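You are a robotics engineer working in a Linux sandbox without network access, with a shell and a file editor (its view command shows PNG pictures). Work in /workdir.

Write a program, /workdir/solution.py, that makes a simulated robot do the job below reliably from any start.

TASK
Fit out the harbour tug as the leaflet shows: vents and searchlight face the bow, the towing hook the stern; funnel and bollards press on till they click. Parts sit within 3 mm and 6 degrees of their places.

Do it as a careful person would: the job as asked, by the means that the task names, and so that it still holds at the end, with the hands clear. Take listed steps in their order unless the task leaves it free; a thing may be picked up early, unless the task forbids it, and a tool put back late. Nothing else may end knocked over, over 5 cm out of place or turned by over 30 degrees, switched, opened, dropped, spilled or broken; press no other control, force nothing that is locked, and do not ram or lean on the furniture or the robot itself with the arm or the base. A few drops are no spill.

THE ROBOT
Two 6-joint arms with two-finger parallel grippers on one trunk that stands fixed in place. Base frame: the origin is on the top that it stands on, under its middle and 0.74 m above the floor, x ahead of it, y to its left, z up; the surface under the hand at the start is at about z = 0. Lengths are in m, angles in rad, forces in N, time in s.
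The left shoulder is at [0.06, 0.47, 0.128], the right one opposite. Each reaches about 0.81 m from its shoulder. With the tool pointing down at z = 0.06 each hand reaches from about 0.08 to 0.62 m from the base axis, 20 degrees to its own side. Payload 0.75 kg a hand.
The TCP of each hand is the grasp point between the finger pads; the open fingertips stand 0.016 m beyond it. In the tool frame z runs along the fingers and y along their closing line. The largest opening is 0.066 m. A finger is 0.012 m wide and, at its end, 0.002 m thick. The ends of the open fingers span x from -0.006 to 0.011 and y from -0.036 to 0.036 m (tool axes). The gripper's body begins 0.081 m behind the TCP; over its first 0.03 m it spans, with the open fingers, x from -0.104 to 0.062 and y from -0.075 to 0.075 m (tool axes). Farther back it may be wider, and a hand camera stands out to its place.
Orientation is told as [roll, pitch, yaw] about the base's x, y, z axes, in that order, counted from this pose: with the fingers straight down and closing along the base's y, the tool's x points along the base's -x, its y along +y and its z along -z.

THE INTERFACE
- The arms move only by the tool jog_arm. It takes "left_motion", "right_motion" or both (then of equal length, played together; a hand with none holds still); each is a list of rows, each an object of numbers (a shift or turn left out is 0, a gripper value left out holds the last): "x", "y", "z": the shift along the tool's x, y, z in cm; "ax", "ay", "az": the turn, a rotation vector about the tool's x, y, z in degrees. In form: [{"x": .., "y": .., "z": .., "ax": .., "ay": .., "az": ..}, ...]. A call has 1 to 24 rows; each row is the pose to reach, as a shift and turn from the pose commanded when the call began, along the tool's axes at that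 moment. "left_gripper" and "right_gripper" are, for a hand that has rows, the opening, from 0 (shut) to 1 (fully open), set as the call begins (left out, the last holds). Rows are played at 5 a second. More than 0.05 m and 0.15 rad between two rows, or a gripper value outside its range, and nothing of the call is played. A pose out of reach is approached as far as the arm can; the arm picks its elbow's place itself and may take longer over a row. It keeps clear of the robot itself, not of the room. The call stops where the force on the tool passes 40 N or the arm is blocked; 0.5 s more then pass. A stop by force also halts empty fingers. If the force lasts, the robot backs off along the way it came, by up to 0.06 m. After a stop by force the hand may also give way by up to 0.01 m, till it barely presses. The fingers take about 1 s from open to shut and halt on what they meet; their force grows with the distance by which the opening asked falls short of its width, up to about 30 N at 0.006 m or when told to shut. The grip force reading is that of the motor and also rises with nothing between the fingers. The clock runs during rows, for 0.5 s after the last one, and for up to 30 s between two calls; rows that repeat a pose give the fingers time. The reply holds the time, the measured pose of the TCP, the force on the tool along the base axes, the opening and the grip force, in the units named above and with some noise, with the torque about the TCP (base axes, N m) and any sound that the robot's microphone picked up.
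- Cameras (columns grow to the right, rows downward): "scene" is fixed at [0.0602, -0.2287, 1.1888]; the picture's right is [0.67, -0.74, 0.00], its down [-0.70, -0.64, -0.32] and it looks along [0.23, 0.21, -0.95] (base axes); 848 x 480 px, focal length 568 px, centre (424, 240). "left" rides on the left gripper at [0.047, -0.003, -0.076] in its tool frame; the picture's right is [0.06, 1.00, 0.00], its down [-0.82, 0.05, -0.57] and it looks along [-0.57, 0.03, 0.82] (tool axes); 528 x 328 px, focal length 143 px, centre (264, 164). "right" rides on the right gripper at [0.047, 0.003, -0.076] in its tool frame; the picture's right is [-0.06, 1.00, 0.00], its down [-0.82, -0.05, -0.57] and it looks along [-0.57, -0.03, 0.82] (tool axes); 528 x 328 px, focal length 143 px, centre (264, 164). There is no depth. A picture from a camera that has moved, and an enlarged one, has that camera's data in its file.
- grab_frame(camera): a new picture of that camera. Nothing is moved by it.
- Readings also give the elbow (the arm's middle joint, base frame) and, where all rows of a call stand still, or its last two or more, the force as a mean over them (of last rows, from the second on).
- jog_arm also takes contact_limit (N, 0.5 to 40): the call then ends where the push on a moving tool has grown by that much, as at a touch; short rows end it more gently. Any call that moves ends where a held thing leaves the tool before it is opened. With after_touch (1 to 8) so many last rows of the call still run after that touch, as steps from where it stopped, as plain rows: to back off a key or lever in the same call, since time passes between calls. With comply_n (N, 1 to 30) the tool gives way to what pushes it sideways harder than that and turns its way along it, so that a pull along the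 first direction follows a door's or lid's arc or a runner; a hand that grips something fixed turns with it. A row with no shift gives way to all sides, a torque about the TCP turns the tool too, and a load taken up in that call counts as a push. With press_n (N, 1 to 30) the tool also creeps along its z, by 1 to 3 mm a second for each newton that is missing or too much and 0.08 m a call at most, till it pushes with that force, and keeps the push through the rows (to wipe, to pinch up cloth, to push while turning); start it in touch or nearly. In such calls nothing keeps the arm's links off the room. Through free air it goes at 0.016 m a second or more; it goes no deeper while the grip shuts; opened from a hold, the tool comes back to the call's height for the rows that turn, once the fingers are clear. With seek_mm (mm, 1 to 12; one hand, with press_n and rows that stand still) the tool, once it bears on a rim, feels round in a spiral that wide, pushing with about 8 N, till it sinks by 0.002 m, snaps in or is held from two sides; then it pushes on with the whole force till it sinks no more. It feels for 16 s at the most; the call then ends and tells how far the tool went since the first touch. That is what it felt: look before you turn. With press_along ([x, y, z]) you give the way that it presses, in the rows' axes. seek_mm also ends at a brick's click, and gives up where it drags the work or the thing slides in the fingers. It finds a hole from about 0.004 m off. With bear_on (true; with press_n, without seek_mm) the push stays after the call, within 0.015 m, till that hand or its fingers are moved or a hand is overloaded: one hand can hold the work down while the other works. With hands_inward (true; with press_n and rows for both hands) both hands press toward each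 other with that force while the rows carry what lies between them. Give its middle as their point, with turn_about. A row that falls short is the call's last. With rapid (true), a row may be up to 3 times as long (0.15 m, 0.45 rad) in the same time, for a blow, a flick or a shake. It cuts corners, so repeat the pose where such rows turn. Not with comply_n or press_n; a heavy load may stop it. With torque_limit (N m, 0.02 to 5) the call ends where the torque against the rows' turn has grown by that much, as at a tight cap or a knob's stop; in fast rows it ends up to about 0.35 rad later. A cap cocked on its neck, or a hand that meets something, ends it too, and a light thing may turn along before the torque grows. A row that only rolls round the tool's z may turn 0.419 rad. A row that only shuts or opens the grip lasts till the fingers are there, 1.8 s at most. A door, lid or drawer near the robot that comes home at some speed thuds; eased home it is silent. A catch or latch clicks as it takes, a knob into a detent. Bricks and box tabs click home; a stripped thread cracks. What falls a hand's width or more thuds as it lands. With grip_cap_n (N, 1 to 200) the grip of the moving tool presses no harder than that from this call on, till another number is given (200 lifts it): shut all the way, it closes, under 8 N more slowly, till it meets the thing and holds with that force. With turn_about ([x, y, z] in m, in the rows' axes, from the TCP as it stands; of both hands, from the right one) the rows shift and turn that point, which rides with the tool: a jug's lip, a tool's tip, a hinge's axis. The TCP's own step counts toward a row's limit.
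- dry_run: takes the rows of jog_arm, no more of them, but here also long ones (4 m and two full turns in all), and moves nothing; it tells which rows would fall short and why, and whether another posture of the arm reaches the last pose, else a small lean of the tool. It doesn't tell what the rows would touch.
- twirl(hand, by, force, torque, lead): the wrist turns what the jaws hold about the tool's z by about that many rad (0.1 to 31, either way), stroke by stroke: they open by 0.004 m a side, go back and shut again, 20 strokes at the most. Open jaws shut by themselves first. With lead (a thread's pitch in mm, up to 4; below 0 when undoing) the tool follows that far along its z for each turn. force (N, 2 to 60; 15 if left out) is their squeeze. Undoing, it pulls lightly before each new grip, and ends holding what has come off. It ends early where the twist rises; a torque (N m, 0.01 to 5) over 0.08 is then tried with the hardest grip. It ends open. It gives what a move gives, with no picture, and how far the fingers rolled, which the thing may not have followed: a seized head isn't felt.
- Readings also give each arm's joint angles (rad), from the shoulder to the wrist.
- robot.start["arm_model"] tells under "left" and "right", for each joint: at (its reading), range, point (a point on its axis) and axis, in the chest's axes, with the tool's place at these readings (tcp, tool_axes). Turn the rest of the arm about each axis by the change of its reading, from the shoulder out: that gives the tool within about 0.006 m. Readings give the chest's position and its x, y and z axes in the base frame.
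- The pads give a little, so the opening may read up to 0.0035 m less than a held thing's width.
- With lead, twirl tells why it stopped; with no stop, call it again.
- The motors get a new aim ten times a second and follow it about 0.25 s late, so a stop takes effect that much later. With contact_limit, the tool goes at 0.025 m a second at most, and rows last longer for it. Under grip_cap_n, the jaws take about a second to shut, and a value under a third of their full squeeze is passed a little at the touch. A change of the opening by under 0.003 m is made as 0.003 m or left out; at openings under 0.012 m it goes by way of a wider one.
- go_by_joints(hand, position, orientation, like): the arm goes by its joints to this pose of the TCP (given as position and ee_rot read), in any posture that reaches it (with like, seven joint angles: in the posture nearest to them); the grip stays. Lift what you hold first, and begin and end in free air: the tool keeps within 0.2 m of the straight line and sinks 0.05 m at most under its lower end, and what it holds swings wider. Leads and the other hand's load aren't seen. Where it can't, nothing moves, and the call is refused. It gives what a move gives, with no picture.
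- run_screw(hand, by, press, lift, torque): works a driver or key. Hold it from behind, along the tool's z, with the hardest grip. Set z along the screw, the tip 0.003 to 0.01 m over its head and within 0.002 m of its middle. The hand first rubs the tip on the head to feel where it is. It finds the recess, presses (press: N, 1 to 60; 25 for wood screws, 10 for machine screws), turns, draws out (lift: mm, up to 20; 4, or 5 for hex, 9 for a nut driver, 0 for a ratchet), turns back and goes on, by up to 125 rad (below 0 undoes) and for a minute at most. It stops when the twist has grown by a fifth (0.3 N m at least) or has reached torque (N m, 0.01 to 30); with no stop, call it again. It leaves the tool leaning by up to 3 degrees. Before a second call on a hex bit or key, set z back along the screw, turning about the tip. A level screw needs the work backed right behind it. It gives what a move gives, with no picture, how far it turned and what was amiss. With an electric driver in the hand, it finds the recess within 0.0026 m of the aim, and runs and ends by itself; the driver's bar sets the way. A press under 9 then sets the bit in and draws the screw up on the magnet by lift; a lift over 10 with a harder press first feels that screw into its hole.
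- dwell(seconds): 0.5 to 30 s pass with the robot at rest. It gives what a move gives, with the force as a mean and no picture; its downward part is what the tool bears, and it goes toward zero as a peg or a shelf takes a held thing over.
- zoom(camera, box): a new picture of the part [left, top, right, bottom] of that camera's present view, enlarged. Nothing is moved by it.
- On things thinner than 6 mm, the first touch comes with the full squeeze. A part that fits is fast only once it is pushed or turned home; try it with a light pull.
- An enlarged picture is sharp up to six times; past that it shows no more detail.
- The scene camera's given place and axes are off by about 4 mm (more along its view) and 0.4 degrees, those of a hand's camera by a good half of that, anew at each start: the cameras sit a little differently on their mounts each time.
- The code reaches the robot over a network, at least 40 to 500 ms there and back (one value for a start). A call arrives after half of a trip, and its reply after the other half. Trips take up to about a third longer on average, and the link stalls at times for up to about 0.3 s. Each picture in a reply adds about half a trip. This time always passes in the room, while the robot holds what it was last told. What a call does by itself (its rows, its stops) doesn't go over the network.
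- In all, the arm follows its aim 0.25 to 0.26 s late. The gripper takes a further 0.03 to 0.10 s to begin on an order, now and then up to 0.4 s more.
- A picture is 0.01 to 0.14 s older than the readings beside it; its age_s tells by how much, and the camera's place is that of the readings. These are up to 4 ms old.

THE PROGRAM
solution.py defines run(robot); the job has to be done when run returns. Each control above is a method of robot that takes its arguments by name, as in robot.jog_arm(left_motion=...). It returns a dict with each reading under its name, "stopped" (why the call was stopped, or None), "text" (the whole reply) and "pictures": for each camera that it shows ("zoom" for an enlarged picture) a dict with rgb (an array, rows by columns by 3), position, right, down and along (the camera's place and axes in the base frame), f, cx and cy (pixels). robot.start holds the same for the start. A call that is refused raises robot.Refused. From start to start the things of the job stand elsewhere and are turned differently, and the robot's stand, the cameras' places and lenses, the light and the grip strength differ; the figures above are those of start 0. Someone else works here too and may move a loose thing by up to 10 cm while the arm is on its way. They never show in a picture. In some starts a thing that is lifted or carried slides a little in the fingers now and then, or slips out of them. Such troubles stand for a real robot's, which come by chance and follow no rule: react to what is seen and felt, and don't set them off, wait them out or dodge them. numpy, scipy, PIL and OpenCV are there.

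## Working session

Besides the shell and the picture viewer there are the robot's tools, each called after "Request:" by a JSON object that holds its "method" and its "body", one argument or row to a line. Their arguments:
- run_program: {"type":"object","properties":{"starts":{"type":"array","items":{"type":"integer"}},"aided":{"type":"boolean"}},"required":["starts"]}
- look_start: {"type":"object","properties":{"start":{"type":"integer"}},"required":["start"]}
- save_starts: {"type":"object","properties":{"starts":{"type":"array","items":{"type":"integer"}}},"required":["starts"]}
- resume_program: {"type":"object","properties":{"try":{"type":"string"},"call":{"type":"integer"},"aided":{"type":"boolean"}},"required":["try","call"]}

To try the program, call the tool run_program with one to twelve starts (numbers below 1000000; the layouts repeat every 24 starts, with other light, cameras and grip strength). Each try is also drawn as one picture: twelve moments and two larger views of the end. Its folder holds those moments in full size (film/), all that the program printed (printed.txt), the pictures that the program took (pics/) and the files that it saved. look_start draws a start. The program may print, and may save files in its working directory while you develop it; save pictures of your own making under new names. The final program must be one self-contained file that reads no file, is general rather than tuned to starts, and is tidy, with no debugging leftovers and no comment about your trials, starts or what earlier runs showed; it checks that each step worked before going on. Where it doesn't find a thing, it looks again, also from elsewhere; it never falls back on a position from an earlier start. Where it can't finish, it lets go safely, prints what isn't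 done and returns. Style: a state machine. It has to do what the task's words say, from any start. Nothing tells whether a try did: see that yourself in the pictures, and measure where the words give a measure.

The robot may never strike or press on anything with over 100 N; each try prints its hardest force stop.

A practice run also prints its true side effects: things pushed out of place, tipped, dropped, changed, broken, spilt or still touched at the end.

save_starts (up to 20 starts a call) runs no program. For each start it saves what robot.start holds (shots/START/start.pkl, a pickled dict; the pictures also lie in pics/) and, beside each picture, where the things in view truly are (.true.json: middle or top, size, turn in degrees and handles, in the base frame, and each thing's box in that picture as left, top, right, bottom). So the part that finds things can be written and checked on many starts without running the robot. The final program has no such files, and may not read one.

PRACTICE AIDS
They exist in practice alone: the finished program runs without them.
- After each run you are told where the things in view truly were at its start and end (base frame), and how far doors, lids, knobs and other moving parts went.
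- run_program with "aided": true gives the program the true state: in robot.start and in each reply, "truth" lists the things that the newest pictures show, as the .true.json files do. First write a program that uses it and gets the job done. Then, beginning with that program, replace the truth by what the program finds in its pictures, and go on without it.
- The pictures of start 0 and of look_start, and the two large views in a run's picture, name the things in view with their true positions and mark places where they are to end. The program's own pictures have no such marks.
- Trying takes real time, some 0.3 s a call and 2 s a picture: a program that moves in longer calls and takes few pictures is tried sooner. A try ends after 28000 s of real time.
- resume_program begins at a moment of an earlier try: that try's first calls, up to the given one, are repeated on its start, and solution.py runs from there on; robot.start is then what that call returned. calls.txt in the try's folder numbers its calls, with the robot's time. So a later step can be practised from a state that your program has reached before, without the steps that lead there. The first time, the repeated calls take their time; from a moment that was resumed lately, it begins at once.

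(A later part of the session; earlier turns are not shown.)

```bash
cd /workdir && cat src/a_geom.py src/b_shape.py
```

```text
import numpy as np
import cv2
from scipy.spatial import ConvexHull
from scipy.spatial.transform import Rotation

# ---------------------------------------------------------------- geometry

MM = 1e-3
DEG = np.pi / 180
UP = np.array([0.0, 0.0, 1.0])


def unit(v):
    v = np.asarray(v, float)
    return v / np.maximum(np.linalg.norm(v, axis=-1, keepdims=True), 1e-12)


def rot_x(a):
    c, s = np.cos(a), np.sin(a)
    return np.array([[1, 0, 0], [0, c, -s], [0, s, c]])


def rot_y(a):
    c, s = np.cos(a), np.sin(a)
    return np.array([[c, 0, s], [0, 1, 0], [-s, 0, c]])


def rot_z(a):
    c, s = np.cos(a), np.sin(a)
    return np.array([[c, -s, 0], [s, c, 0], [0, 0, 1]])


def spin(axis, angles):
    """Rotation matrices about one coordinate axis."""
    i, j = (axis + 1) % 3, (axis + 2) % 3
    R = np.zeros(np.shape(angles) + (3, 3))
    R[..., axis, axis] = 1
    R[..., i, i] = R[..., j, j] = np.cos(angles)
    R[..., j, i] = np.sin(angles)
    R[..., i, j] = -R[..., j, i]
    return R


def frames(positions, axes):
    T = np.zeros(np.broadcast_shapes(np.shape(positions)[:-1], np.shape(axes)[:-2]) + (4, 4))
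    T[..., :3, :3], T[..., :3, 3], T[..., 3, 3] = axes, positions, 1
    return T


def frame(position=(0, 0, 0), axes=None):
    """A pose as a 4 x 4 matrix."""
    T = np.eye(4)
    T[:3, 3] = position
    if axes is not None:
        T[:3, :3] = axes
    return T


def inverse(T):
    return frame(-T[:3, :3].T @ T[:3, 3], T[:3, :3].T)


def apply(T, points):
    return np.asarray(points) @ T[:3, :3].T + T[:3, 3]


def shifted(T, by):
    """The pose T moved by a vector of the outer frame."""
    return frame(T[:3, 3] + by, T[:3, :3])


def from_twist(twist):
    return frame(twist[:3], cv2.Rodrigues(np.array(twist[3:], float))[0])


def to_twist(T):
    return np.r_[T[:3, 3], Rotation.from_matrix(T[:3, :3]).as_rotvec()]


def gap(A, B):
    """Distance and angle between two poses."""
    twist = to_twist(inverse(A) @ B)
    return np.linalg.norm(twist[:3]), np.linalg.norm(twist[3:])


def blend(A, B, share):
    return A @ from_twist(to_twist(inverse(A) @ B) * share)


def skew(v):
    return np.array([[0, -v[2], v[1]], [v[2], 0, -v[0]], [-v[1], v[0], 0]])


def adjoint(T):
    """Carries a small twist from the inner frame of T to its outer frame."""
    R = T[:3, :3]
    return np.block([[R, skew(T[:3, 3]) @ R], [np.zeros((3, 3)), R]])


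def spread(shift, turn):
    """Covariance of a twist from its deviations in mm and degrees."""
    return np.diag(np.r_[np.ones(3) * shift * MM, np.ones(3) * turn * DEG] ** 2)


def heading(v):
    return np.arctan2(v[1], v[0])


def wrap(angle, period=2 * np.pi):
    return (angle + period / 2) % period - period / 2


# ---------------------------------------------------------------- shapes


def oblong(z, length, width, x=0.0, y=0.0):
    """A level rectangular ring, sizes in mm."""
    return np.array([[x + sx * length / 2, y + sy * width / 2, z]
                     for sx, sy in ((1, 1), (-1, 1), (-1, -1), (1, -1))])


def oval(z, length, width=None, x=0.0, y=0.0, sides=20):
    """A level round or elliptic ring, sizes in mm."""
    a = (np.arange(sides) + 0.5) * 2 * np.pi / sides
    grow = 0.5 + 0.8 / sides ** 2
    return np.c_[x + grow * length * np.cos(a), y + grow * (width or length) * np.sin(a), np.full(sides, z)]


def edge_rows(a, b, left, right, radius=0.0, crease=1.0, rim=1.0, tone=(0, 0, 0)):
    """Edges as rows: two ends, two face normals, rounding, weights as a crease and as a rim, colour step."""
    return np.c_[a, b, left, right, np.outer(np.ones(len(a)), [radius, 0, rim, *tone])] + np.outer(
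        crease, np.arange(18) == 13)


class Solid:
    """A convex body lofted through rings (mm), with edges rounded by a radius."""

    def __init__(self, rings, colour=None, radius=0.0, place=None, crease=0.6):
        rings = np.array(rings, float) * MM
        if place is not None:
            rings = apply(place, rings)
        self.colour, self.radius, self.corners = colour, radius * MM, rings.reshape(-1, 3)
        centre = self.corners.mean(0)
        after = np.roll(rings, -1, 1)
        cells = (rings[:-1] + after[:-1] + rings[1:] + after[1:]) / 4
        sides = unit(np.cross(after[1:] - rings[:-1], rings[1:] - after[:-1]))
        sides *= np.sign(((cells - centre) * sides).sum(-1, keepdims=True))
        ends = rings[[0, -1]].mean(1)
        caps = unit(np.cross(rings[[0, -1], 0] - ends, rings[[0, -1], 1] - ends))
        caps *= np.sign(((ends - centre) * caps).sum(-1, keepdims=True))
        self.normals = np.r_[sides.reshape(-1, 3), caps]
        self.offsets = (self.corners @ self.normals.T).max(0) + self.radius
        count = rings.shape[1]
        below = np.r_[np.tile(caps[0], (1, count, 1)), sides]
        above = np.r_[sides, np.tile(caps[1], (1, count, 1))]
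        ends_a, ends_b, left, right = (
            np.r_[u.reshape(-1, 3), v.reshape(-1, 3)]
            for u, v in ((rings, rings[:-1]), (after, rings[1:]), (below, np.roll(sides, 1, 1)), (above, sides)))
        sharp = crease * ((left * right).sum(1) < np.cos(40 * DEG))
        self.edges = edge_rows(ends_a, ends_b, left, right, self.radius, sharp)
        self.quads = np.stack([rings[:-1], after[:-1], after[1:], rings[1:]], 2).reshape(-1, 4, 3)
        self.rings, self.caps, self.sides = rings, caps, sides.reshape(-1, 3)

    def skin(self, pitch):
        """Points spread evenly over the surface, with their normals."""
        fans = [(np.broadcast_to(ring.mean(0), ring.shape), ring, np.roll(ring, -1, 0),
                 np.broadcast_to(cap, ring.shape)) for ring, cap in zip(self.rings[[0, -1]], self.caps)]
        fans += [(self.quads[:, 0], self.quads[:, k], self.quads[:, k + 1], self.sides) for k in (1, 2)]
        a, b, c, normal = (np.concatenate(part) for part in zip(*fans))
        area = np.cumsum(np.linalg.norm(np.cross(b - a, c - a), axis=1) / 2)
        index = np.arange(max(4, int(area[-1] / pitch ** 2))) + 0.5
        k = np.searchsorted(area, index / len(index) * area[-1])
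        u, v = np.sqrt(index * 0.7548777 % 1)[:, None], (index * 0.5698403 % 1)[:, None]
        return a[k] + u * (b[k] - a[k]) + u * v * (c[k] - b[k]) + self.radius * normal[k], normal[k]


def block(length, width, bottom, top, colour=None, radius=0.0, x=0.0, y=0.0, **more):
    return Solid([oblong(z, length - 2 * radius, width - 2 * radius, x, y) for z in (bottom + radius, top - radius)],
                 colour, radius, **more)


def turned(profile, colour=None, x=0.0, y=0.0, sides=20, **more):
    """A convex body of revolution from (height, diameter) pairs."""
    return Solid([oval(z, d, d, x, y, sides) for z, d in profile], colour, **more)


def drawn_lines(points, normal, other=None, **more):
    """Edge rows for a closed line (mm) on a face, or between two faces."""
    a = np.array(points, float) * MM
    left = np.broadcast_to(normal, a.shape)
    right = left if other is None else np.broadcast_to(other, a.shape)
    return edge_rows(a, np.roll(a, -1, 0), left, right, **more)


class Cover:
    """Convex bodies in one frame, which may hide things or stand in the way."""

    def __init__(self, placed):
        self.planes, low, high = [], [], []
        for solid, T in placed:
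            normals, corners = solid.normals @ T[:3, :3].T, apply(T, solid.corners)
            self.planes.append(np.c_[normals, solid.offsets + normals @ T[:3, 3]].astype(np.float32))
            low.append(corners.min(0) - solid.radius)
            high.append(corners.max(0) + solid.radius)
        self.low, self.high = np.reshape(low, (-1, 3)), np.reshape(high, (-1, 3))

    def hides(self, points, eye, margin=0.0, own=None):
        """Which of the points the eye can't see; own numbers the body that each point lies on."""
        hidden = np.zeros(len(points), bool)
        centres, radii = (self.low + self.high) / 2 - eye, np.linalg.norm(self.high - self.low, axis=1) / 2 + margin
        length = np.linalg.norm(points - eye, axis=1)[:, None]
        ahead = (points - eye) / length @ centres.T
        along = np.clip(ahead, 0, length)
        passed = (centres ** 2).sum(1) - 2 * along * ahead + along ** 2 < radii ** 2
        if own is not None:
            passed &= own[:, None] != np.arange(len(radii))
        for k in np.nonzero(passed.any(0))[0]:
            rays = np.nonzero(passed[:, k] & ~hidden)[0]
            normals, limit = self.planes[k][:, :3], self.planes[k][:, 3:] + np.float32(margin)
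            near = normals @ points[rays].T.astype(np.float32) - limit
            drop = near - (normals @ eye[:, None].astype(np.float32) - limit)
            falling = drop > 0
            cross = near / np.where(falling, drop, np.minimum(drop, -1e-9))
            enter, leave = np.where(falling, cross, 0).max(0, initial=0), np.where(falling, 1, cross).min(0, initial=1)
            hidden[rays] = enter < leave
        return hidden

    def distance(self, points, most):
        """At least how far each point is from the bodies, told up to most."""
        distance = np.full(len(points), most, np.float32)
        points = np.ascontiguousarray(points.T, np.float32)
        for k in np.nonzero(((self.low - most < points.max(1)) & (self.high + most > points.min(1))).all(1))[0]:
            boxed = np.maximum(self.low[k, :, None] - points, points - self.high[k, :, None]).max(0)
            near = np.nonzero(boxed < distance)[0]
            planed = (self.planes[k][:, :3] @ points[:, near] - self.planes[k][:, 3:]).max(0)
            distance[near] = np.minimum(distance[near], np.maximum(planed, boxed[near]))
        return distance


class Model:
    """A rigid thing made of solids, of lines drawn on them, and of bulk whose edges aren't looked for."""

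    def __init__(self, solids, lines=(), bulk=()):
        self.solids = list(solids) + list(bulk)
        self.edges = np.concatenate([s.edges for s in solids] + list(lines))
        self.owner = np.full(len(self.edges), -1)
        own = [k for k, s in enumerate(solids) for _ in s.edges]
        self.owner[:len(own)] = own
        self.cover = Cover(self.placed(np.eye(4)))
        self.low, self.high = self.cover.low.min(0), self.cover.high.max(0)
        self.centre, self.size = (self.low + self.high) / 2, self.high - self.low
        self.box = np.array([[x, y, z] for x in (0, 1) for y in (0, 1) for z in (0, 1)]) * self.size + self.low
        skins = [s.skin(max(np.sort(self.size)[1] / 12, 1.8 * MM)) for s in self.solids]
        points, normals = (np.concatenate(part) for part in zip(*skins))
        outer = self.cover.distance(points + 0.3 * MM * normals, MM) > 0
        self.points, self.normals = points[outer], normals[outer]
        self.bearer = np.concatenate([np.full(len(p), k) for k, (p, _) in enumerate(skins)])[outer]
        self.colours = np.array([s.colour or "" for s in self.solids])[self.bearer]

    def placed(self, T):
        return [(solid, T) for solid in self.solids]

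    def edge_samples(self, eye, step):
        """Edge numbers, shares along them and weights of the edge points that face the eye."""
        e = self.edges
        sight = eye - (e[:, 0:3] + e[:, 3:6]) / 2
        length = np.linalg.norm(np.cross(e[:, 3:6] - e[:, 0:3], sight), axis=1) / (sight ** 2).sum(1)
        sight = unit(sight)
        a, b = (sight * e[:, 6:9]).sum(1), (sight * e[:, 9:12]).sum(1)
        weight = np.where((a > 0) != (b > 0), e[:, 14], e[:, 13] * (np.minimum(a, b) > 0.12))
        shown = np.nonzero(weight > 0)[0]
        if not len(shown):
            return shown, np.zeros(0), np.zeros(0)
        total = np.cumsum(length[shown])
        at = np.arange(step / 2, total[-1], step)
        k = np.searchsorted(total, at)
        return shown[k], 1 - (total[k] - at) / length[shown[k]], weight[shown[k]]

    def edge_points(self, eye, index, share):
        """Places and directions of edge samples, with the rounding as seen from the eye."""
        e = self.edges[index]
        way = unit(e[:, 3:6] - e[:, 0:3])
        points = e[:, 0:3] + share[:, None] * (e[:, 3:6] - e[:, 0:3])
        sight, out = eye - points, unit(e[:, 6:9] + e[:, 9:12])
        rim = ((sight * e[:, 6:9]).sum(1) > 0) != ((sight * e[:, 9:12]).sum(1) > 0)
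        across = unit(np.cross(way, sight))
        across *= np.sign((across * out).sum(1, keepdims=True))
        return points + e[:, 12:13] * np.where(rim[:, None], across, out), way

    def outline(self, eye, step):
        """The visible edge points, their directions and weights, and which samples they are."""
        index, share, weight = self.edge_samples(eye, step)
        points, way = self.edge_points(eye, index, share)
        keep = ~self.cover.hides(points, eye, -0.25 * MM, self.owner[index])
        return points[keep], way[keep], weight[keep], index[keep], share[keep]

    def surface(self, eye):
        """The visible surface points that have a colour, and their colours."""
        keep = ((unit(eye - self.points) * self.normals).sum(1) > 0.3) & (self.colours != "")
        keep[keep] = ~self.cover.hides(self.points[keep], eye, 0.2 * MM, self.bearer[keep])
        return self.points[keep], self.colours[keep]
```

```bash
cd /workdir && cat src/c_view.py
```

```text
# ---------------------------------------------------------------- pictures and fitting


class View:
    """A picture, with the camera's pose and what blocks its sight in some frame."""

    def __init__(self, picture, pose=None, blockers=()):
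        self.rgb = np.asarray(picture["rgb"])
        self.f, self.centre = picture["f"], np.array([picture["cx"], picture["cy"]]) - 0.5
        self.shape = np.array(self.rgb.shape[1::-1])
        self.told = camera_pose(picture)
        self.put(self.told if pose is None else pose, blockers)
        image = cv2.GaussianBlur(self.rgb.astype(np.float32), (0, 0), 0.8)
        self.slope = [cv2.Sobel(image, cv2.CV_32F, dx, 1 - dx, scale=1 / 8) for dx in (1, 0)]
        self.level = cv2.GaussianBlur(image.mean(2), (0, 0), 2.5) + 25
        self.image, self.fields = image, {}

    def put(self, pose, blockers=()):
        self.pose, self.blockers = pose, Cover(list(blockers))
        return self

    def pixels(self, points):
        """Pixel places of points in the camera's own frame."""
        return self.f * points[..., :2] / np.maximum(points[..., 2:], 1e-3) + self.centre

    def project(self, points):
        return self.pixels(apply(inverse(self.pose), points))

    def rays(self, pixels):
        flat = (np.asarray(pixels, float) - self.centre) / self.f
        return np.concatenate([flat, np.ones_like(flat[..., :1])], -1) @ self.pose[:3, :3].T

    def on_level(self, pixels, z):
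        rays = self.rays(pixels)
        return self.pose[:3, 3] + rays * (z - self.pose[2, 3]) / np.minimum(rays[..., 2:], -1e-3)

    def sees(self, points, margin=1.0 * MM, border=4):
        local = apply(inverse(self.pose), points)
        at = self.pixels(local)
        seen = (local[:, 2] > 0.02) & (at > border).all(1) & (at < self.shape - 1 - border).all(1)
        seen[seen] = ~self.blockers.hides(points[seen], self.pose[:3, 3], margin)
        return seen

    def outline(self, model, T, step):
        """The model's edge points that this view shows, with their places and normals in the picture."""
        local = inverse(self.pose) @ T
        found = model.outline(inverse(local)[:3, 3], step / self.f)
        keep = self.sees(apply(T, found[0]))
        points, way, weight, index, share = (part[keep] for part in found)
        at = self.pixels(apply(local, points))
        along = unit(self.pixels(apply(local, points + 0.1 * MM * way)) - at)
        return Trace(points, at, along[:, ::-1] * [1, -1], weight, model.edges[index, 15:], local, index, share)

    def crossings(self, trace, reach):
        """Offsets and strengths of the picture's edges along the normals of a trace."""
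        steps = np.arange(-reach - 1, reach + 2, dtype=np.float32)
        grid = (trace.at[:, None] + steps[:, None] * trace.normal[:, None]).astype(np.float32)
        gx, gy, level = (cv2.remap(layer, grid, None, cv2.INTER_LINEAR, borderMode=cv2.BORDER_REPLICATE)
                         for layer in (*self.slope, self.level))
        nx, ny = (trace.normal[:, k, None, None].astype(np.float32) for k in (0, 1))
        rise = gx * nx + gy * ny
        toned = np.maximum((rise * trace.tone[:, None]).sum(2), 0)
        across = np.where(trace.tone.any(1)[:, None], toned, np.sqrt((rise ** 2).mean(2)))
        along = np.sqrt(((gx * ny - gy * nx) ** 2).mean(2))
        a, b, c = across[:, :-2], across[:, 1:-1], across[:, 2:]
        offset = steps[1:-1] + np.clip(0.5 * (a - c) / np.minimum(a - 2 * b + c, -1e-6), -0.5, 0.5)
        contrast = np.maximum(b - 1.5 * along[:, 1:-1] - 0.3, 0) / level[:, 1:-1]
        strength = (b >= a) * (b > c) * contrast ** 2 / (contrast ** 2 + 0.02 ** 2)
        best = np.argsort(-strength, 1)[:, :5]
        return np.take_along_axis(offset, best, 1), np.take_along_axis(strength, best, 1)

    def edge_field(self, blur):
        """For eight directions, how well an edge of that direction is met within about blur pixels."""
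        if blur not in self.fields:
            gx, gy = self.slope
            c, s = (gx * gx - gy * gy).mean(2), (2 * gx * gy).mean(2)
            size = np.sqrt(np.hypot(c, s))
            contrast = np.maximum(size - 0.8 * cv2.blur(size, (11, 11)) - 0.3, 0) / self.level
            strength = contrast ** 2 / (contrast ** 2 + 0.02 ** 2) / np.maximum(size ** 2, 1e-6)
            disc = cv2.getStructuringElement(cv2.MORPH_ELLIPSE, (2 * (blur // 2) + 1,) * 2)
            layers = []
            for k in range(8):
                match = c * np.float32(np.cos(k * np.pi / 4)) + s * np.float32(np.sin(k * np.pi / 4))
                layer = np.maximum(2 * match - size ** 2, 0) * strength
                layers.append(cv2.GaussianBlur(cv2.dilate(layer, disc), (0, 0), 0.3 + blur / 3))
            self.fields[blur] = np.array(layers)
        return self.fields[blur]

    def look_up(self, layers, which, points):
        """Values of picture layers at points of the camera's frame; 0 outside the picture."""
        at = np.rint(self.pixels(points)).astype(np.int32)
        inside = ((at >= 0) & (at < self.shape)).all(-1)
        at[~inside] = 0
        return layers[which, at[..., 1], at[..., 0]] * inside

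    def edge_scores(self, trace, moves, blur):
        """The support for a trace after each of the moves, which are given in the camera's frame."""
        P = apply(trace.local, trace.points)
        moved = P @ moves[:, :3, :3].transpose(0, 2, 1) + moves[:, None, :3, 3]
        which = np.rint(np.arctan2(trace.normal[:, 1], trace.normal[:, 0]) / (np.pi / 8)).astype(int) % 8
        return self.look_up(self.edge_field(blur), which, moved) @ trace.weight / trace.weight.sum()

    def jacobian(self, trace):
        """How the edge points move along their normals with a twist of the thing."""
        P = apply(trace.local, trace.points)
        pull = np.c_[trace.normal, -(trace.normal * P[:, :2]).sum(1) / P[:, 2]] * (self.f / P[:, 2:])
        pull = pull @ trace.local[:3, :3]
        return np.c_[pull, np.cross(trace.points, pull)]


class Trace:
    """Edge points of a model as one view shows them."""

    def __init__(self, points, at, normal, weight, tone, local, index, share):
        self.points, self.at, self.normal, self.weight, self.tone = points, at, normal, weight, tone
        self.local, self.index, self.share = local, index, share


class Fit:
    """A fitted pose with its covariance and the share of the outline that the picture bears out."""

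    def __init__(self, pose, cov, support=0.0, count=0, info=None):
        self.pose, self.cov, self.support, self.count, self.info = pose, cov, support, count, info
        self.score = support


def camera_pose(picture):
    axes = np.array([picture["right"], picture["down"], picture["along"]]).T
    u, _, v = np.linalg.svd(axes)
    return frame(picture["position"], u @ v)


def refine(model, views, start, cov, reaches=(8, 4, 3), step=4.0, prior=None):
    """Draws a model's edges onto those of the pictures; cov is the doubt about the prior pose."""
    T, prior = start, start if prior is None else prior
    stiffness = np.linalg.inv(cov)
    fit = Fit(T, cov)
    for reach in reaches:
        traces = [(view, view.outline(model, T, step)) for view in views]
        traces = [(view, trace) for view, trace in traces if len(trace.at) > 3]
        if not traces:
            return Fit(T, cov)
        found = [view.crossings(trace, max(reach, 3)) for view, trace in traces]
        offset, strength = (np.concatenate(part) for part in zip(*found))
        J = np.concatenate([view.jacobian(trace) for view, trace in traces])
        weight = np.concatenate([trace.weight for _, trace in traces])
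        away, twist = to_twist(inverse(prior) @ T), np.zeros(6)
        for width in np.geomspace(reach / 2, max(reach / 5, 0.7), 6):
            likely = strength * np.exp(-0.5 * ((offset - (J @ twist)[:, None]) / width) ** 2)
            total = likely.sum(1)
            aim = (likely * offset).sum(1) / np.maximum(total, 1e-9)
            trust = weight * total / (total + 0.2) * min(1, step / 12) / width ** 2
            info = (J.T * trust) @ J
            twist = np.linalg.solve(info + stiffness, (J.T * trust) @ aim - stiffness @ away)
        T = T @ from_twist(twist)
        near = (strength * np.exp(-0.5 * ((offset - (J @ twist)[:, None]) / 1.2) ** 2)).max(1)
        fit = Fit(T, np.linalg.inv(info + stiffness), weight @ near / weight.sum(), len(weight), info)
    return fit



def guesses(model, view, T, cov, budget=6000, keep=3):
    """The poses, within the doubt about T, at which the model's edges meet most of the picture's."""
    trace = view.outline(model, T, 4.0)
    if len(trace.at) > 160:
        trace = view.outline(model, T, len(trace.at) / 35)
    if len(trace.at) < 8:
        return [], 0.0
    root = np.linalg.cholesky(cov)
    pull = view.jacobian(trace) @ root
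    power, ways = np.linalg.eigh(pull.T @ pull / len(pull))
    sways, ways = np.sqrt(np.maximum(power[:1:-1], 1e-9)), root @ ways[:, :1:-1]
    step = 2.0
    while np.prod(2 * (3 * sways // step) + 1) > 2 * budget:
        step *= 1.2
    grid = np.stack(np.meshgrid(*[np.arange(-(3 * s // step), 3 * s // step + 1) * step / s for s in sways]), -1)
    grid = grid.reshape(-1, len(sways))
    grid = grid[np.linalg.norm(grid, axis=1) < 3.3]
    twists = grid @ ways.T
    moves = frames(twists[:, :3], Rotation.from_rotvec(twists[:, 3:]).as_matrix())
    scores = view.edge_scores(trace, trace.local @ moves @ inverse(trace.local), 2 * int(0.8 * step + 0.5) + 1)
    scores = scores - 0.006 * (grid ** 2).sum(1)
    found = []
    while len(found) < keep and scores.max() > (0.8 * found[0][0] if found else -1):
        k = scores.argmax()
        found.append((scores[k], T @ moves[k]))
        scores[np.linalg.norm((grid - grid[k]) * sways, axis=1) < 2.5 * step] = -2
    return [(score, pose) for score, pose in found], step


def locate(model, view, T, cov, step=4.0, budget=6000):
    """Fits a model near the pose T, searching as widely as the doubt about it asks."""
    found, coarse = guesses(model, view, T, cov, budget)
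    reaches = [int(reach) for reach in np.geomspace(max(2.5 * coarse, 6), 3, 3 + (coarse > 3))]
    fits = [refine(model, [view], pose, cov, reaches, step, T) for _, pose in found]
    return max(fits, key=lambda fit: fit.support, default=Fit(T, cov))
```

```bash
cd /workdir && cat src/d_things.py src/d_with_kit.py
```

```text
# ---------------------------------------------------------------- the kit and its surroundings (sizes in mm)

DECK, BAY_FLOOR = 78.0, 64.0


def along_x(z, x=0.0):
    return frame([x * MM, 0, z * MM], rot_y(np.pi / 2))


def along_y(z):
    return frame([0, 0, z * MM], rot_x(-np.pi / 2))


def stud(length, width, bottom, height=8.0, x=0.0, y=0.0, colour="brass"):
    rings = [oblong(bottom + z, length - less, width - less, x, y)
             for z, less in ((0, 0), (height - 1.2, 0), (height, 2.4))]
    return Solid(rings, colour, crease=0.3)


def pin(diameter, bottom, height, x, y=0.0):
    profile = [(bottom, diameter), (bottom + height - 1.2, diameter), (bottom + height, diameter - 2.4)]
    return turned(profile, "brass", x, y, sides=12, crease=0.3)


def portholes(width, places, z, diameter):
    ring = oval(0, diameter, sides=12)
    return [drawn_lines(np.c_[ring[:, 0] + x, np.full(12, side * width / 2), ring[:, 1] + z], [0, side, 0], crease=0.7)
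            for side in (1, -1) for x in places]


def prism(outline, bottom, top):
    return Solid([np.c_[outline, np.broadcast_to(z, len(outline))] for z in (bottom, top)])


def hull_model():
    """The hull on its stand: x runs to the bow, from between the hatches; z runs up from the table."""
    stations = np.arange(23)
    x = 8 - 220 * np.cos(np.pi * stations / 22)
    y = [0, 12.84, 24.88, 36, 45.79, 54, 60.41, 64.97, 67.89, 69.41, 69.9, 69.9, 69.69, 68.09, 64.74, 59.3, 51.99,
         43.14, 33.12, 23.07, 13.26, 5.18, 0]
    z = DECK + np.interp(stations, [0, 12, 13, 14, 15, 16, 17, 18, 19, 22],
                         [6.94, 7.38, 8.15, 9.52, 11.2, 13.17, 15.29, 17.62, 19.12, 22.03])
    half = np.c_[x, y, z]
    outer = np.r_[half, half[-2:0:-1] * [1, -1, 1]]
    faces, corners = (unit(np.cross(UP, np.roll(outer, -1, 0) - np.roll(outer, k, 0))) for k in (0, 1))
    inner = outer - 3.15 * corners
    lines = [drawn_lines(inner, UP, tone=(0, 0, 1)), drawn_lines(outer, UP, faces, crease=0, tone=[-0.33] * 3)]
    lines += [drawn_lines(oblong(DECK, 93, 59, side * 50.5), UP, tone=(-1, 0, 0.6)) for side in (1, -1)]
    fittings = [pin(6, DECK, 8, x, side * y) for x, y in ((-157, 37), (130, 40)) for side in (1, -1)]
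    fittings += [stud(length, width, DECK, 8, x)
                 for x, length, width in ((-167, 22, 6), (-111, 6, 6), (118, 6, 6), (163, 8, 18))]
    plan = outer[:, :2]
    rail = [prism(np.r_[plan[[k - 1, k]], inner[[k, k - 1], :2]], DECK, outer[[k - 1, k, k, k - 1], 2])
            for k in range(len(outer))]
    deck = [prism(clipped(plan + 2 * corners[:, :2], low, high), BAY_FLOOR, DECK) for low, high in (
        ((-300, -99), (-97, 99)), ((97, -99), (300, 99)), ((-97, 29.5), (97, 99)), ((-97, -99), (97, -29.5)),
        ((-4, -30), (4, 30)))]
    body = Solid([np.c_[plan[::2] * scale, np.full(22, z)] for z, scale in (
        (12, (0.72, 0.45)), (25, (0.85, 0.73)), (45, (0.96, 0.97)), (BAY_FLOOR, (1.0, 1.05)))])
    return Model(fittings, lines, rail + deck + [body, block(296, 96, 0, 8, x=4), block(350, 30, 0, 20, x=4)])


def clipped(outline, low, high):
    """The part of a convex outline that lies within a box."""
    box = np.float32([low, (high[0], low[1]), high, (low[0], high[1])])
    return cv2.intersectConvexConvex(np.float32(outline), box)[1][:, 0].astype(float)


def leaflet_model():
    """The leaflet on its prop, from the middle of its lower edge; x runs away from the reader."""
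    lean = frame(axes=rot_y(-60 * DEG))
    return Model([block(299, 423, -1.5, 0, x=149.5, place=lean)], bulk=[block(190, 423, 0, 3, x=98)])


def ballast_weight(length=34, width=26, height=22, rounding=1):
    return Model([block(length, width, 0, height, "lead", rounding)])


def battery_pack(length=34.8, width=18.6, height=25.4, rounding=2.5, strap=5.6):
    return Model([block(length, width, 0, height, "blue", rounding),
                  block(strap, width + 0.6, 0.5, height + 0.4, "white", 0.8)])


def radio_receiver(length=28, width=22, height=21, rounding=1.4, label=18, label_width=6):
    return Model([block(length, width, 0, height, "green", rounding),
                  block(label, label_width, height - 1, height + 0.4, "black")])


def drive_motor(length=35, width=22, plate=5, diameter=21, drum=30, axle=17.4, band=6, saddle=25.5, saddle_width=15):
    ends = [(-drum / 2, diameter - 2), (1 - drum / 2, diameter), (drum / 2 - 1, diameter), (drum / 2, diameter - 2)]
    return Model([block(length, width, 0, plate, "black", 0.6), block(saddle, saddle_width, plate, 10, "black", crease=0),
                  turned(ends, "steel", place=along_x(axle), crease=0.3),
                  turned([(-band / 2, diameter + 0.3), (band / 2, diameter + 0.3)], "red", place=along_x(axle))])


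def engine_casing(length=92, width=58, height=36, rounding=1.2, funnel=20, vent=-24, vent_side=18, port=25, pitch=23):
    return Model([block(length, width, 0, height, "ochre", rounding), pin(14, height, 10, funnel)]
                 + [stud(6, 6, height, 8, vent, side * vent_side) for side in (1, -1)],
                 portholes(width, np.arange(-1.5, 2) * pitch, port, 7.2))


def deckhouse(length=92, width=58, height=42, rounding=1.3, tenon=16, tenon_length=24, tenon_width=28, buoy=-28,
              outside=18.7, inside=9.7, port=29.7, pitch=30.6):
    return Model([block(length, width, 0, height, "white", rounding),
                  stud(tenon_length, tenon_width, height, 8, tenon, colour="wood"),
                  turned([(height, outside), (height + 3, outside)], None, buoy)],
                 portholes(width, np.arange(-1, 2) * pitch, port, 7.8) + [drawn_lines(oval(height + 3, inside, x=buoy), UP)])


def wheelhouse(length=44, width=46, height=34, rounding=1.2, tenon_length=24, tenon_width=28, sill=14.3, lintel=27,
               post=3.7):
    panes = [drawn_lines([rot_z(k * np.pi / 2) @ [across / 2, side * (along / 2 - post), z]
                          for side, z in ((1, sill), (1, lintel), (-1, lintel), (-1, sill))],
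                         rot_z(k * np.pi / 2)[:, 0], crease=0.5)
             for k, (across, along) in enumerate([(length, width), (width, length)] * 2)]
    return Model([block(length, width, 0, height, "brown", rounding),
                  stud(tenon_length, tenon_width, height, 5, colour="wood")], panes)


def wheelhouse_roof(length=50, width=54, height=11, rounding=2):
    return Model([block(length, width, 0, height, "pale", rounding), stud(6, 6, height)])


def searchlight(foot=13, height=12, diameter=15, drum=15.2, axle=19.5, lens=13):
    ends = [(-drum / 2, diameter - 2), (1 - drum / 2, diameter), (drum / 2 - 1, diameter), (drum / 2, diameter - 2)]
    return Model([block(foot, foot, 0, height, "brass", 0.6), turned(ends, "brass", place=along_x(axle), crease=0.3),
                  turned([(drum / 2 - 1, lens), (drum / 2 + 0.5, lens)], "white", place=along_x(axle))])


def mast(foot=18, height=16, thick=7.5, thin=5.5, yard=101.7, yard_length=44, spar=2.7, ball=7.6, top=131):
    round_off = [(top + ball / 2 * (np.sin(a) - 1), ball * np.cos(a)) for a in np.linspace(-1.3, 1.3, 5)]
    return Model([block(foot, foot, 0, height, "white", 1),
                  turned([(height, thick), (top - 0.8 * ball, thin)], "pine", sides=12, crease=0),
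                  turned([(-yard_length / 2, spar), (yard_length / 2, spar)], "pine", place=along_y(yard), sides=12, crease=0),
                  turned(round_off, "brass", sides=12, crease=0)])


def anchor_winch(length=22, width=32, height=11, rounding=1, axle=19.5, cheek=18.1, outer=14, inner=11, drum=12):
    return Model([block(length, width, 0, height, "fir", rounding),
                  turned([(-inner, drum), (inner, drum)], "rope", place=along_y(axle))]
                 + [turned([(side * inner, cheek), (side * outer, cheek)], "fir", place=along_y(axle), crease=0.3)
                    for side in (1, -1)])


def towing_post(side=14, height=27.3, rounding=1.5, arm=20, thick=4.2, elbow=-13.5, tip=-15.2, tip_height=28.3):
    rise = frame([elbow * MM, 0, arm * MM], rot_y(np.arctan2(tip - elbow, tip_height - arm)))
    return Model([block(side, side, 0, height, "red", rounding),
                  turned([(elbow - 1, thick), (-side / 2, thick)], "red", place=along_x(arm), sides=10, crease=0),
                  turned([(0, thick), (np.hypot(tip - elbow, tip_height - arm), thick)], "red", place=rise, sides=10, crease=0)])


def lifeboat(length=56, width=25.3, chock=36, chock_width=18, keel=11, keel_length=45, keel_width=19, bilge=15.3,
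             bilge_length=52.2, bilge_width=24.2, sheer=22, ridge=26, ridge_length=36, ridge_width=4, fullness=0.8):
    def lofted(*rings):
        a = np.arange(24) * np.pi / 12
        x, y = np.cos(a) / 2, np.sign(np.sin(a)) * np.abs(np.sin(a)) ** fullness / 2
        return [np.c_[x * long, y * wide, np.full(24, z)] for z, long, wide in rings]
    gunwale = (sheer, length, width)
    return Model([block(chock, chock_width, 0, keel, "brown", 0.8),
                  Solid(lofted((keel, keel_length, keel_width), (bilge, bilge_length, bilge_width), gunwale), "rust", crease=0),
                  Solid(lofted(gunwale, (ridge, ridge_length, ridge_width)), "cream", crease=0)])


def funnel(diameter=32, band=34, band_top=46, height=62, bore=14.6):
    bands = ((0, band, "yellow"), (band, band_top, "red"), (band_top, height, "black"))
    return Model([turned([(low, diameter), (high, diameter)], colour, sides=28) for low, high, colour in bands],
                 [drawn_lines(oval(0, bore), -UP, crease=0.5)])


def cowl_vent(foot=13, height=12, neck=9.4, axle=34.1, back=-4.2, front=8, narrow=9.9, belly=15.6, mouth=17, throat=14.7):
    cowl = [(back, narrow), ((back + front) / 2, belly), (front, mouth)]
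    return Model([block(foot, foot, 0, height, "white", 1), turned([(height, neck), (axle, neck)], "white", sides=14, crease=0),
                  turned(cowl, "white", place=along_x(axle), crease=0),
                  turned([(front - 0.5, throat), (front + 0.1, throat)], "maroon", place=along_x(axle))])


def bollard(diameter=15, flange=2, shaft=12, neck=16.5, brim=18, brim_top=20, height=22, cap=15, crown=8, bore=6.6):
    return Model([turned([(0, diameter), (flange, diameter)], "black", sides=16, crease=0.4),
                  turned([(flange, shaft), (neck, shaft)], "black", sides=16, crease=0),
                  turned([(neck, shaft), (brim, cap), (brim_top, cap), (height, crown)], "black", sides=16, crease=0)],
                 [drawn_lines(oval(0, bore), -UP, crease=0.5)])


def finger_solids(opening):
    """The fingers in the tool frame: blade, shank and carriage of each."""
    sections = ((16.3, -1.7, 8.5, 0, 0.8), (-19.2, -14.4, 15.6, 3.5, 13.2), (-45, -23, 26, 5, 24), (-81, -26, 29, 2, 41))
    solids = []
    for side in (1, -1):
        rings = [oblong(z, front - back, thick, (front + back) / 2, side * (opening / MM / 2 + inset + thick / 2))
                 for z, back, front, inset, thick in sections]
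        solids += [Solid(rings[k:k + 2], crease=0.3) for k in range(3)]
    return solids


def finger_model(opening):
    solids = finger_solids(opening)
    model = Model(solids[::3], bulk=solids[1:3] + solids[4:])
    model.edges[(model.edges[:, 2] < 0) & (model.edges[:, 5] < 0), 13:15] = 0
    return model


def standing_things():
    """The camera's pole and the arms' feet, in the base frame."""
    pole = frame([0, 0, 0.09], rot_y(-17 * DEG))
    solids = [turned([(0, 104), (45, 104)], sides=12), turned([(45, 100), (100, 84)], sides=8),
              turned([(0, 52), (700, 52)], sides=8, place=pole)]
    for y in (470, -470):
        solids += [turned([(0, 212), (12, 212)], x=60, y=y, sides=12), turned([(12, 136), (85, 136)], x=60, y=y, sides=12),
                   turned([(85, 112), (165, 112)], x=60, y=y, sides=12), block(150, 124, 0, 65, x=-50, y=y)]
    return [(solid, np.eye(4)) for solid in solids]


HULL, LEAFLET = hull_model(), leaflet_model()
HAND_BODY = [block(54, 152, -112, -81, x=1.5), block(86, 52, -150, -88, x=-63), block(44, 32, -105, -69, x=42),
             block(62, 72, -230, -112)]
LINK = block(76, 84, -35, 335)

# ---------------------------------------------------------------- the parts' kinds and places

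# Each colour as the logarithms of red and of blue over green and of its brightness, all against the table's grey.
COLOURS = {"black": (0.03, -0.02, -1.15), "blue": (-0.4, 0.47, -0.36), "brass": (0.3, -0.7, -0.55),
           "brown": (0.45, -0.3, -0.7), "cream": (0.02, -0.11, 0.36), "fir": (-0.39, -0.31, -0.88),
           "green": (-0.5, -0.56, -0.58), "lead": (0.0, 0.02, -0.4), "maroon": (0.6, -0.1, -1.2),
           "ochre": (0.26, -0.51, -0.12), "pale": (0.01, -0.01, 0.16), "pine": (0.19, -0.35, -0.02),
           "red": (1.05, -0.08, -0.68), "rope": (0.1, -0.21, 0.02), "rust": (0.7, -0.44, -0.7),
           "steel": (0.03, -0.03, -0.29), "white": (0.01, -0.03, 0.33), "wood": (0.32, -0.38, -0.22),
           "yellow": (0.14, -1.05, -0.04)}
ROUND = 24
FINGERTIP, PAD_MIDDLE = 16.3, 3.4


def pinch(axis, width, places, cost=0.0, depth=4.0):
    """Places where the fingers can close along an axis, reaching past each by depth."""
    return [(np.array(place, float), np.eye(3)[axis] if np.isscalar(axis) else axis, width, cost, depth) for place in places]


def faces(length, width, heights, cost=0.0, x=0.0):
    """Pinches on the four sides of a block, at their middles and towards their ends."""
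    pinches = []
    for axis, across, along in ((1, width, length), (0, length, width)):
        steps = [0.0] if along < 30 else np.linspace(7 - along / 2, along / 2 - 7, 3 if along < 60 else 5)
        for step in steps if across < 60 else ():
            pinches += pinch(axis, across, [[x + step * axis, step * (1 - axis), z] for z in heights], cost + abs(step) / 20)
    return pinches


def shaft(diameter, heights, cost=0.0, depth=4.0, x=0.0):
    """Pinches all round an upright cylinder."""
    return [one for a in np.arange(ROUND // 2) * 2 * np.pi / ROUND
            for one in pinch(rot_z(a)[:, 0], diameter, [[x, 0, z] for z in heights], cost, depth)]


class Kind:
    """One kind of part: turns counts its equal turns about z, and it sinks by entry (mm) into its seat."""

    def __init__(self, name, model, turns, pinches, entry=8.0, clicks=False, face=None):
        self.name, self.model, self.turns, self.entry, self.clicks, self.face = name, model, turns, entry * MM, clicks, face
        self.equals = frames(np.zeros(3), spin(2, np.arange(turns) * 2 * np.pi / turns))
        grasps, widths, costs = [], [], []
        for place, axis, width, cost, depth in pinches:
            for side in (axis, -axis):
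                ahead = -UP if abs(side[2]) < 0.5 else np.eye(3)[0]
                axes = np.c_[np.cross(side, ahead), side, ahead] @ spin(1, np.arange(48) * np.pi / 24)
                grasps.append(frames((place - axes @ [PAD_MIDDLE, 0, FINGERTIP - depth]) * MM, axes))
                widths.append(np.full(48, width * MM))
                costs.append(np.full(48, cost))
        self.grasps, self.widths, self.costs = map(np.concatenate, (grasps, widths, costs))
        self.rests = self.find_rests()
        self.usual = [rest for rest in self.rests if abs(rest[2, 2] - (not clicks)) < 0.1][:1]

    def find_rests(self):
        """The poses in which the part can lie on a level, with its middle over the origin."""
        points = np.concatenate([np.r_[s.corners + s.radius * unit(s.corners - s.corners.mean(0)) * 1.4] for s in self.model.solids])
        points = points - self.model.points.mean(0)
        rests = []
        ups = -ConvexHull(points).equations[:, :3]
        if self.turns == ROUND:
            ups = np.c_[np.hypot(ups[:, 0], ups[:, 1]), 0 * ups[:, 0], ups[:, 2]]
        ups = np.unique(np.r_[ups, np.eye(3)[[0, 2]]].round(2), axis=0)
        for up in unit(ups[np.argsort(-(points @ ups.T).min(0))]):
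            R = Rotation.align_vectors([UP], [up])[0].as_matrix()
            rocked = spin(2, np.arange(8) * np.pi / 4) @ unit([0.08, 0, 1]) @ R
            stable = -(points @ rocked.T).min(0).max() > -(points @ up).min() - 0.12 * MM
            if stable and all((self.equals[:, :3, :3] @ up @ rest[2, :3]).max() < 0.97 for rest in rests):
                lowest = min((s.corners @ up).min() - s.radius for s in self.model.solids)
                rests.append(frame([*-(R @ self.model.centre)[:2], -lowest], R))
        return rests


class Slot:
    """A part's place (mm) on the hull, or on the part in another slot, and the leaflet's step that fills it."""

    def __init__(self, step, kind, place, bearer=None):
        self.step, self.kind, self.place, self.bearer = step, kind, frame(np.array(place) * MM), bearer
        self.thing = None


def kit_slots():
    """The leaflet's steps; every part's x is to point to the bow."""
    motor = Kind("drive motor", drive_motor(), 2, pinch(1, 21, [[x, 0, 17.4] for x in (0, -9, 9)], depth=3.5)
                 + pinch(0, 30, [[0, 0, 19]], 1.0), entry=4)
    ballast = Kind("ballast weight", ballast_weight(), 2, faces(34, 26, (12, 16)) + pinch(2, 22, [[0, 0, 11]], 1.0), entry=4)
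    battery = Kind("battery pack", battery_pack(), 2, faces(35, 19, (13, 18)) + pinch(2, 25.5, [[0, 0, 13]], 1.0), entry=4)
    receiver = Kind("radio receiver", radio_receiver(), 2, faces(28, 22, (11, 15)) + pinch(2, 21, [[0, 0, 10.5]], 1.0), entry=4)
    casing = Kind("engine casing", engine_casing(), 1, faces(92, 58, (24, 29)) + shaft(14, [41], 4.0, 3.5, 20)
                  + pinch(2, 36, [[x, 0, 18] for x in (0, 38, -38)], 3.0), entry=14)
    house = Kind("deckhouse", deckhouse(), 1, faces(92, 58, (26, 34)) + faces(24, 28, [46], 3.0, 16)
                 + pinch(2, 42, [[x, y, 21] for x in (-8, 38) for y in (-20, 20)], 3.0), entry=14)
    bitt = Kind("bollard", bollard(), ROUND, shaft(12, [10], depth=3.0), clicks=True, face=-UP)
    winch = Kind("anchor winch", anchor_winch(), 2, pinch(1, 28, [[0, 0, 19.5]]) + faces(22, 32, [6.5], 0.8))
    boat = Kind("lifeboat", lifeboat(), 2, pinch(1, 25.3, [[0, 0, 20.5]]) + pinch(0, 36, [[0, 0, 5.5]], 2.0)
                + pinch(2, 26, [[0, 0, 13]], 3.0))
    post = Kind("towing post", towing_post(), 1, pinch(1, 14, [[0, 0, z] for z in (13, 20)]) + pinch(0, 14, [[0, 0, 8]], 1.0)
                + pinch(2, 27.3, [[0, 0, 13.6]], 3.0))
    vent = Kind("cowl vent", cowl_vent(), 1, faces(13, 13, [7.5]) + shaft(9.4, [19], 1.0), face=np.eye(3)[0])
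    stack = Kind("funnel", funnel(), ROUND, shaft(32, [34, 46], depth=6.0), entry=10, clicks=True, face=-UP)
    bridge = Kind("wheelhouse", wheelhouse(), 2, faces(44, 46, (17, 25)) + faces(24, 28, [37.5], 4.0))
    roof = Kind("wheelhouse roof", wheelhouse_roof(), 2, faces(50, 54, [6]) + faces(6, 6, [16], 4.0)
                + pinch(2, 11, [[x, y, 5.5] for x, y in ((18, 0), (-18, 0), (0, 20), (0, -20))], 3.0), entry=5)
    lamp = Kind("searchlight", searchlight(), 1, pinch(1, 15, [[0, 0, 19.5]]) + pinch(0, 15.7, [[0, 0, 19.5]], 0.3)
                + faces(13, 13, [7], 0.3), face=np.eye(3)[0])
    pole = Kind("mast", mast(), 2, shaft(6.8, [56]) + shaft(6.5, [70], 0.3) + shaft(6.3, [84], 1.0) + faces(18, 18, [9]))
    slots = [Slot(2, kind, [x, 0, BAY_FLOOR]) for kind, x in ((motor, -71.5), (ballast, -29.5), (battery, 29.5), (receiver, 71.5))]
    aft, fore = Slot(3, casing, [-50.5, 0, BAY_FLOOR]), Slot(3, house, [50.5, 0, BAY_FLOOR])
    slots += [aft, fore] + [Slot(4, bitt, [x, side * y, DECK]) for x, y in ((-157, 37), (130, 40)) for side in (1, -1)]
    slots += [Slot(5, kind, [x, 0, DECK]) for kind, x in ((winch, 163), (boat, -167), (post, -111))]
    slots += [Slot(6, stack, [20, 0, 36], aft)] + [Slot(6, vent, [-24, y, 36], aft) for y in (18, -18)]
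    cabin = Slot(7, bridge, [16, 0, 42], fore)
    top = Slot(8, roof, [0, 0, 34], cabin)
    return slots + [cabin, top, Slot(9, lamp, [0, 0, 11], top), Slot(9, pole, [118, 0, DECK])]
```

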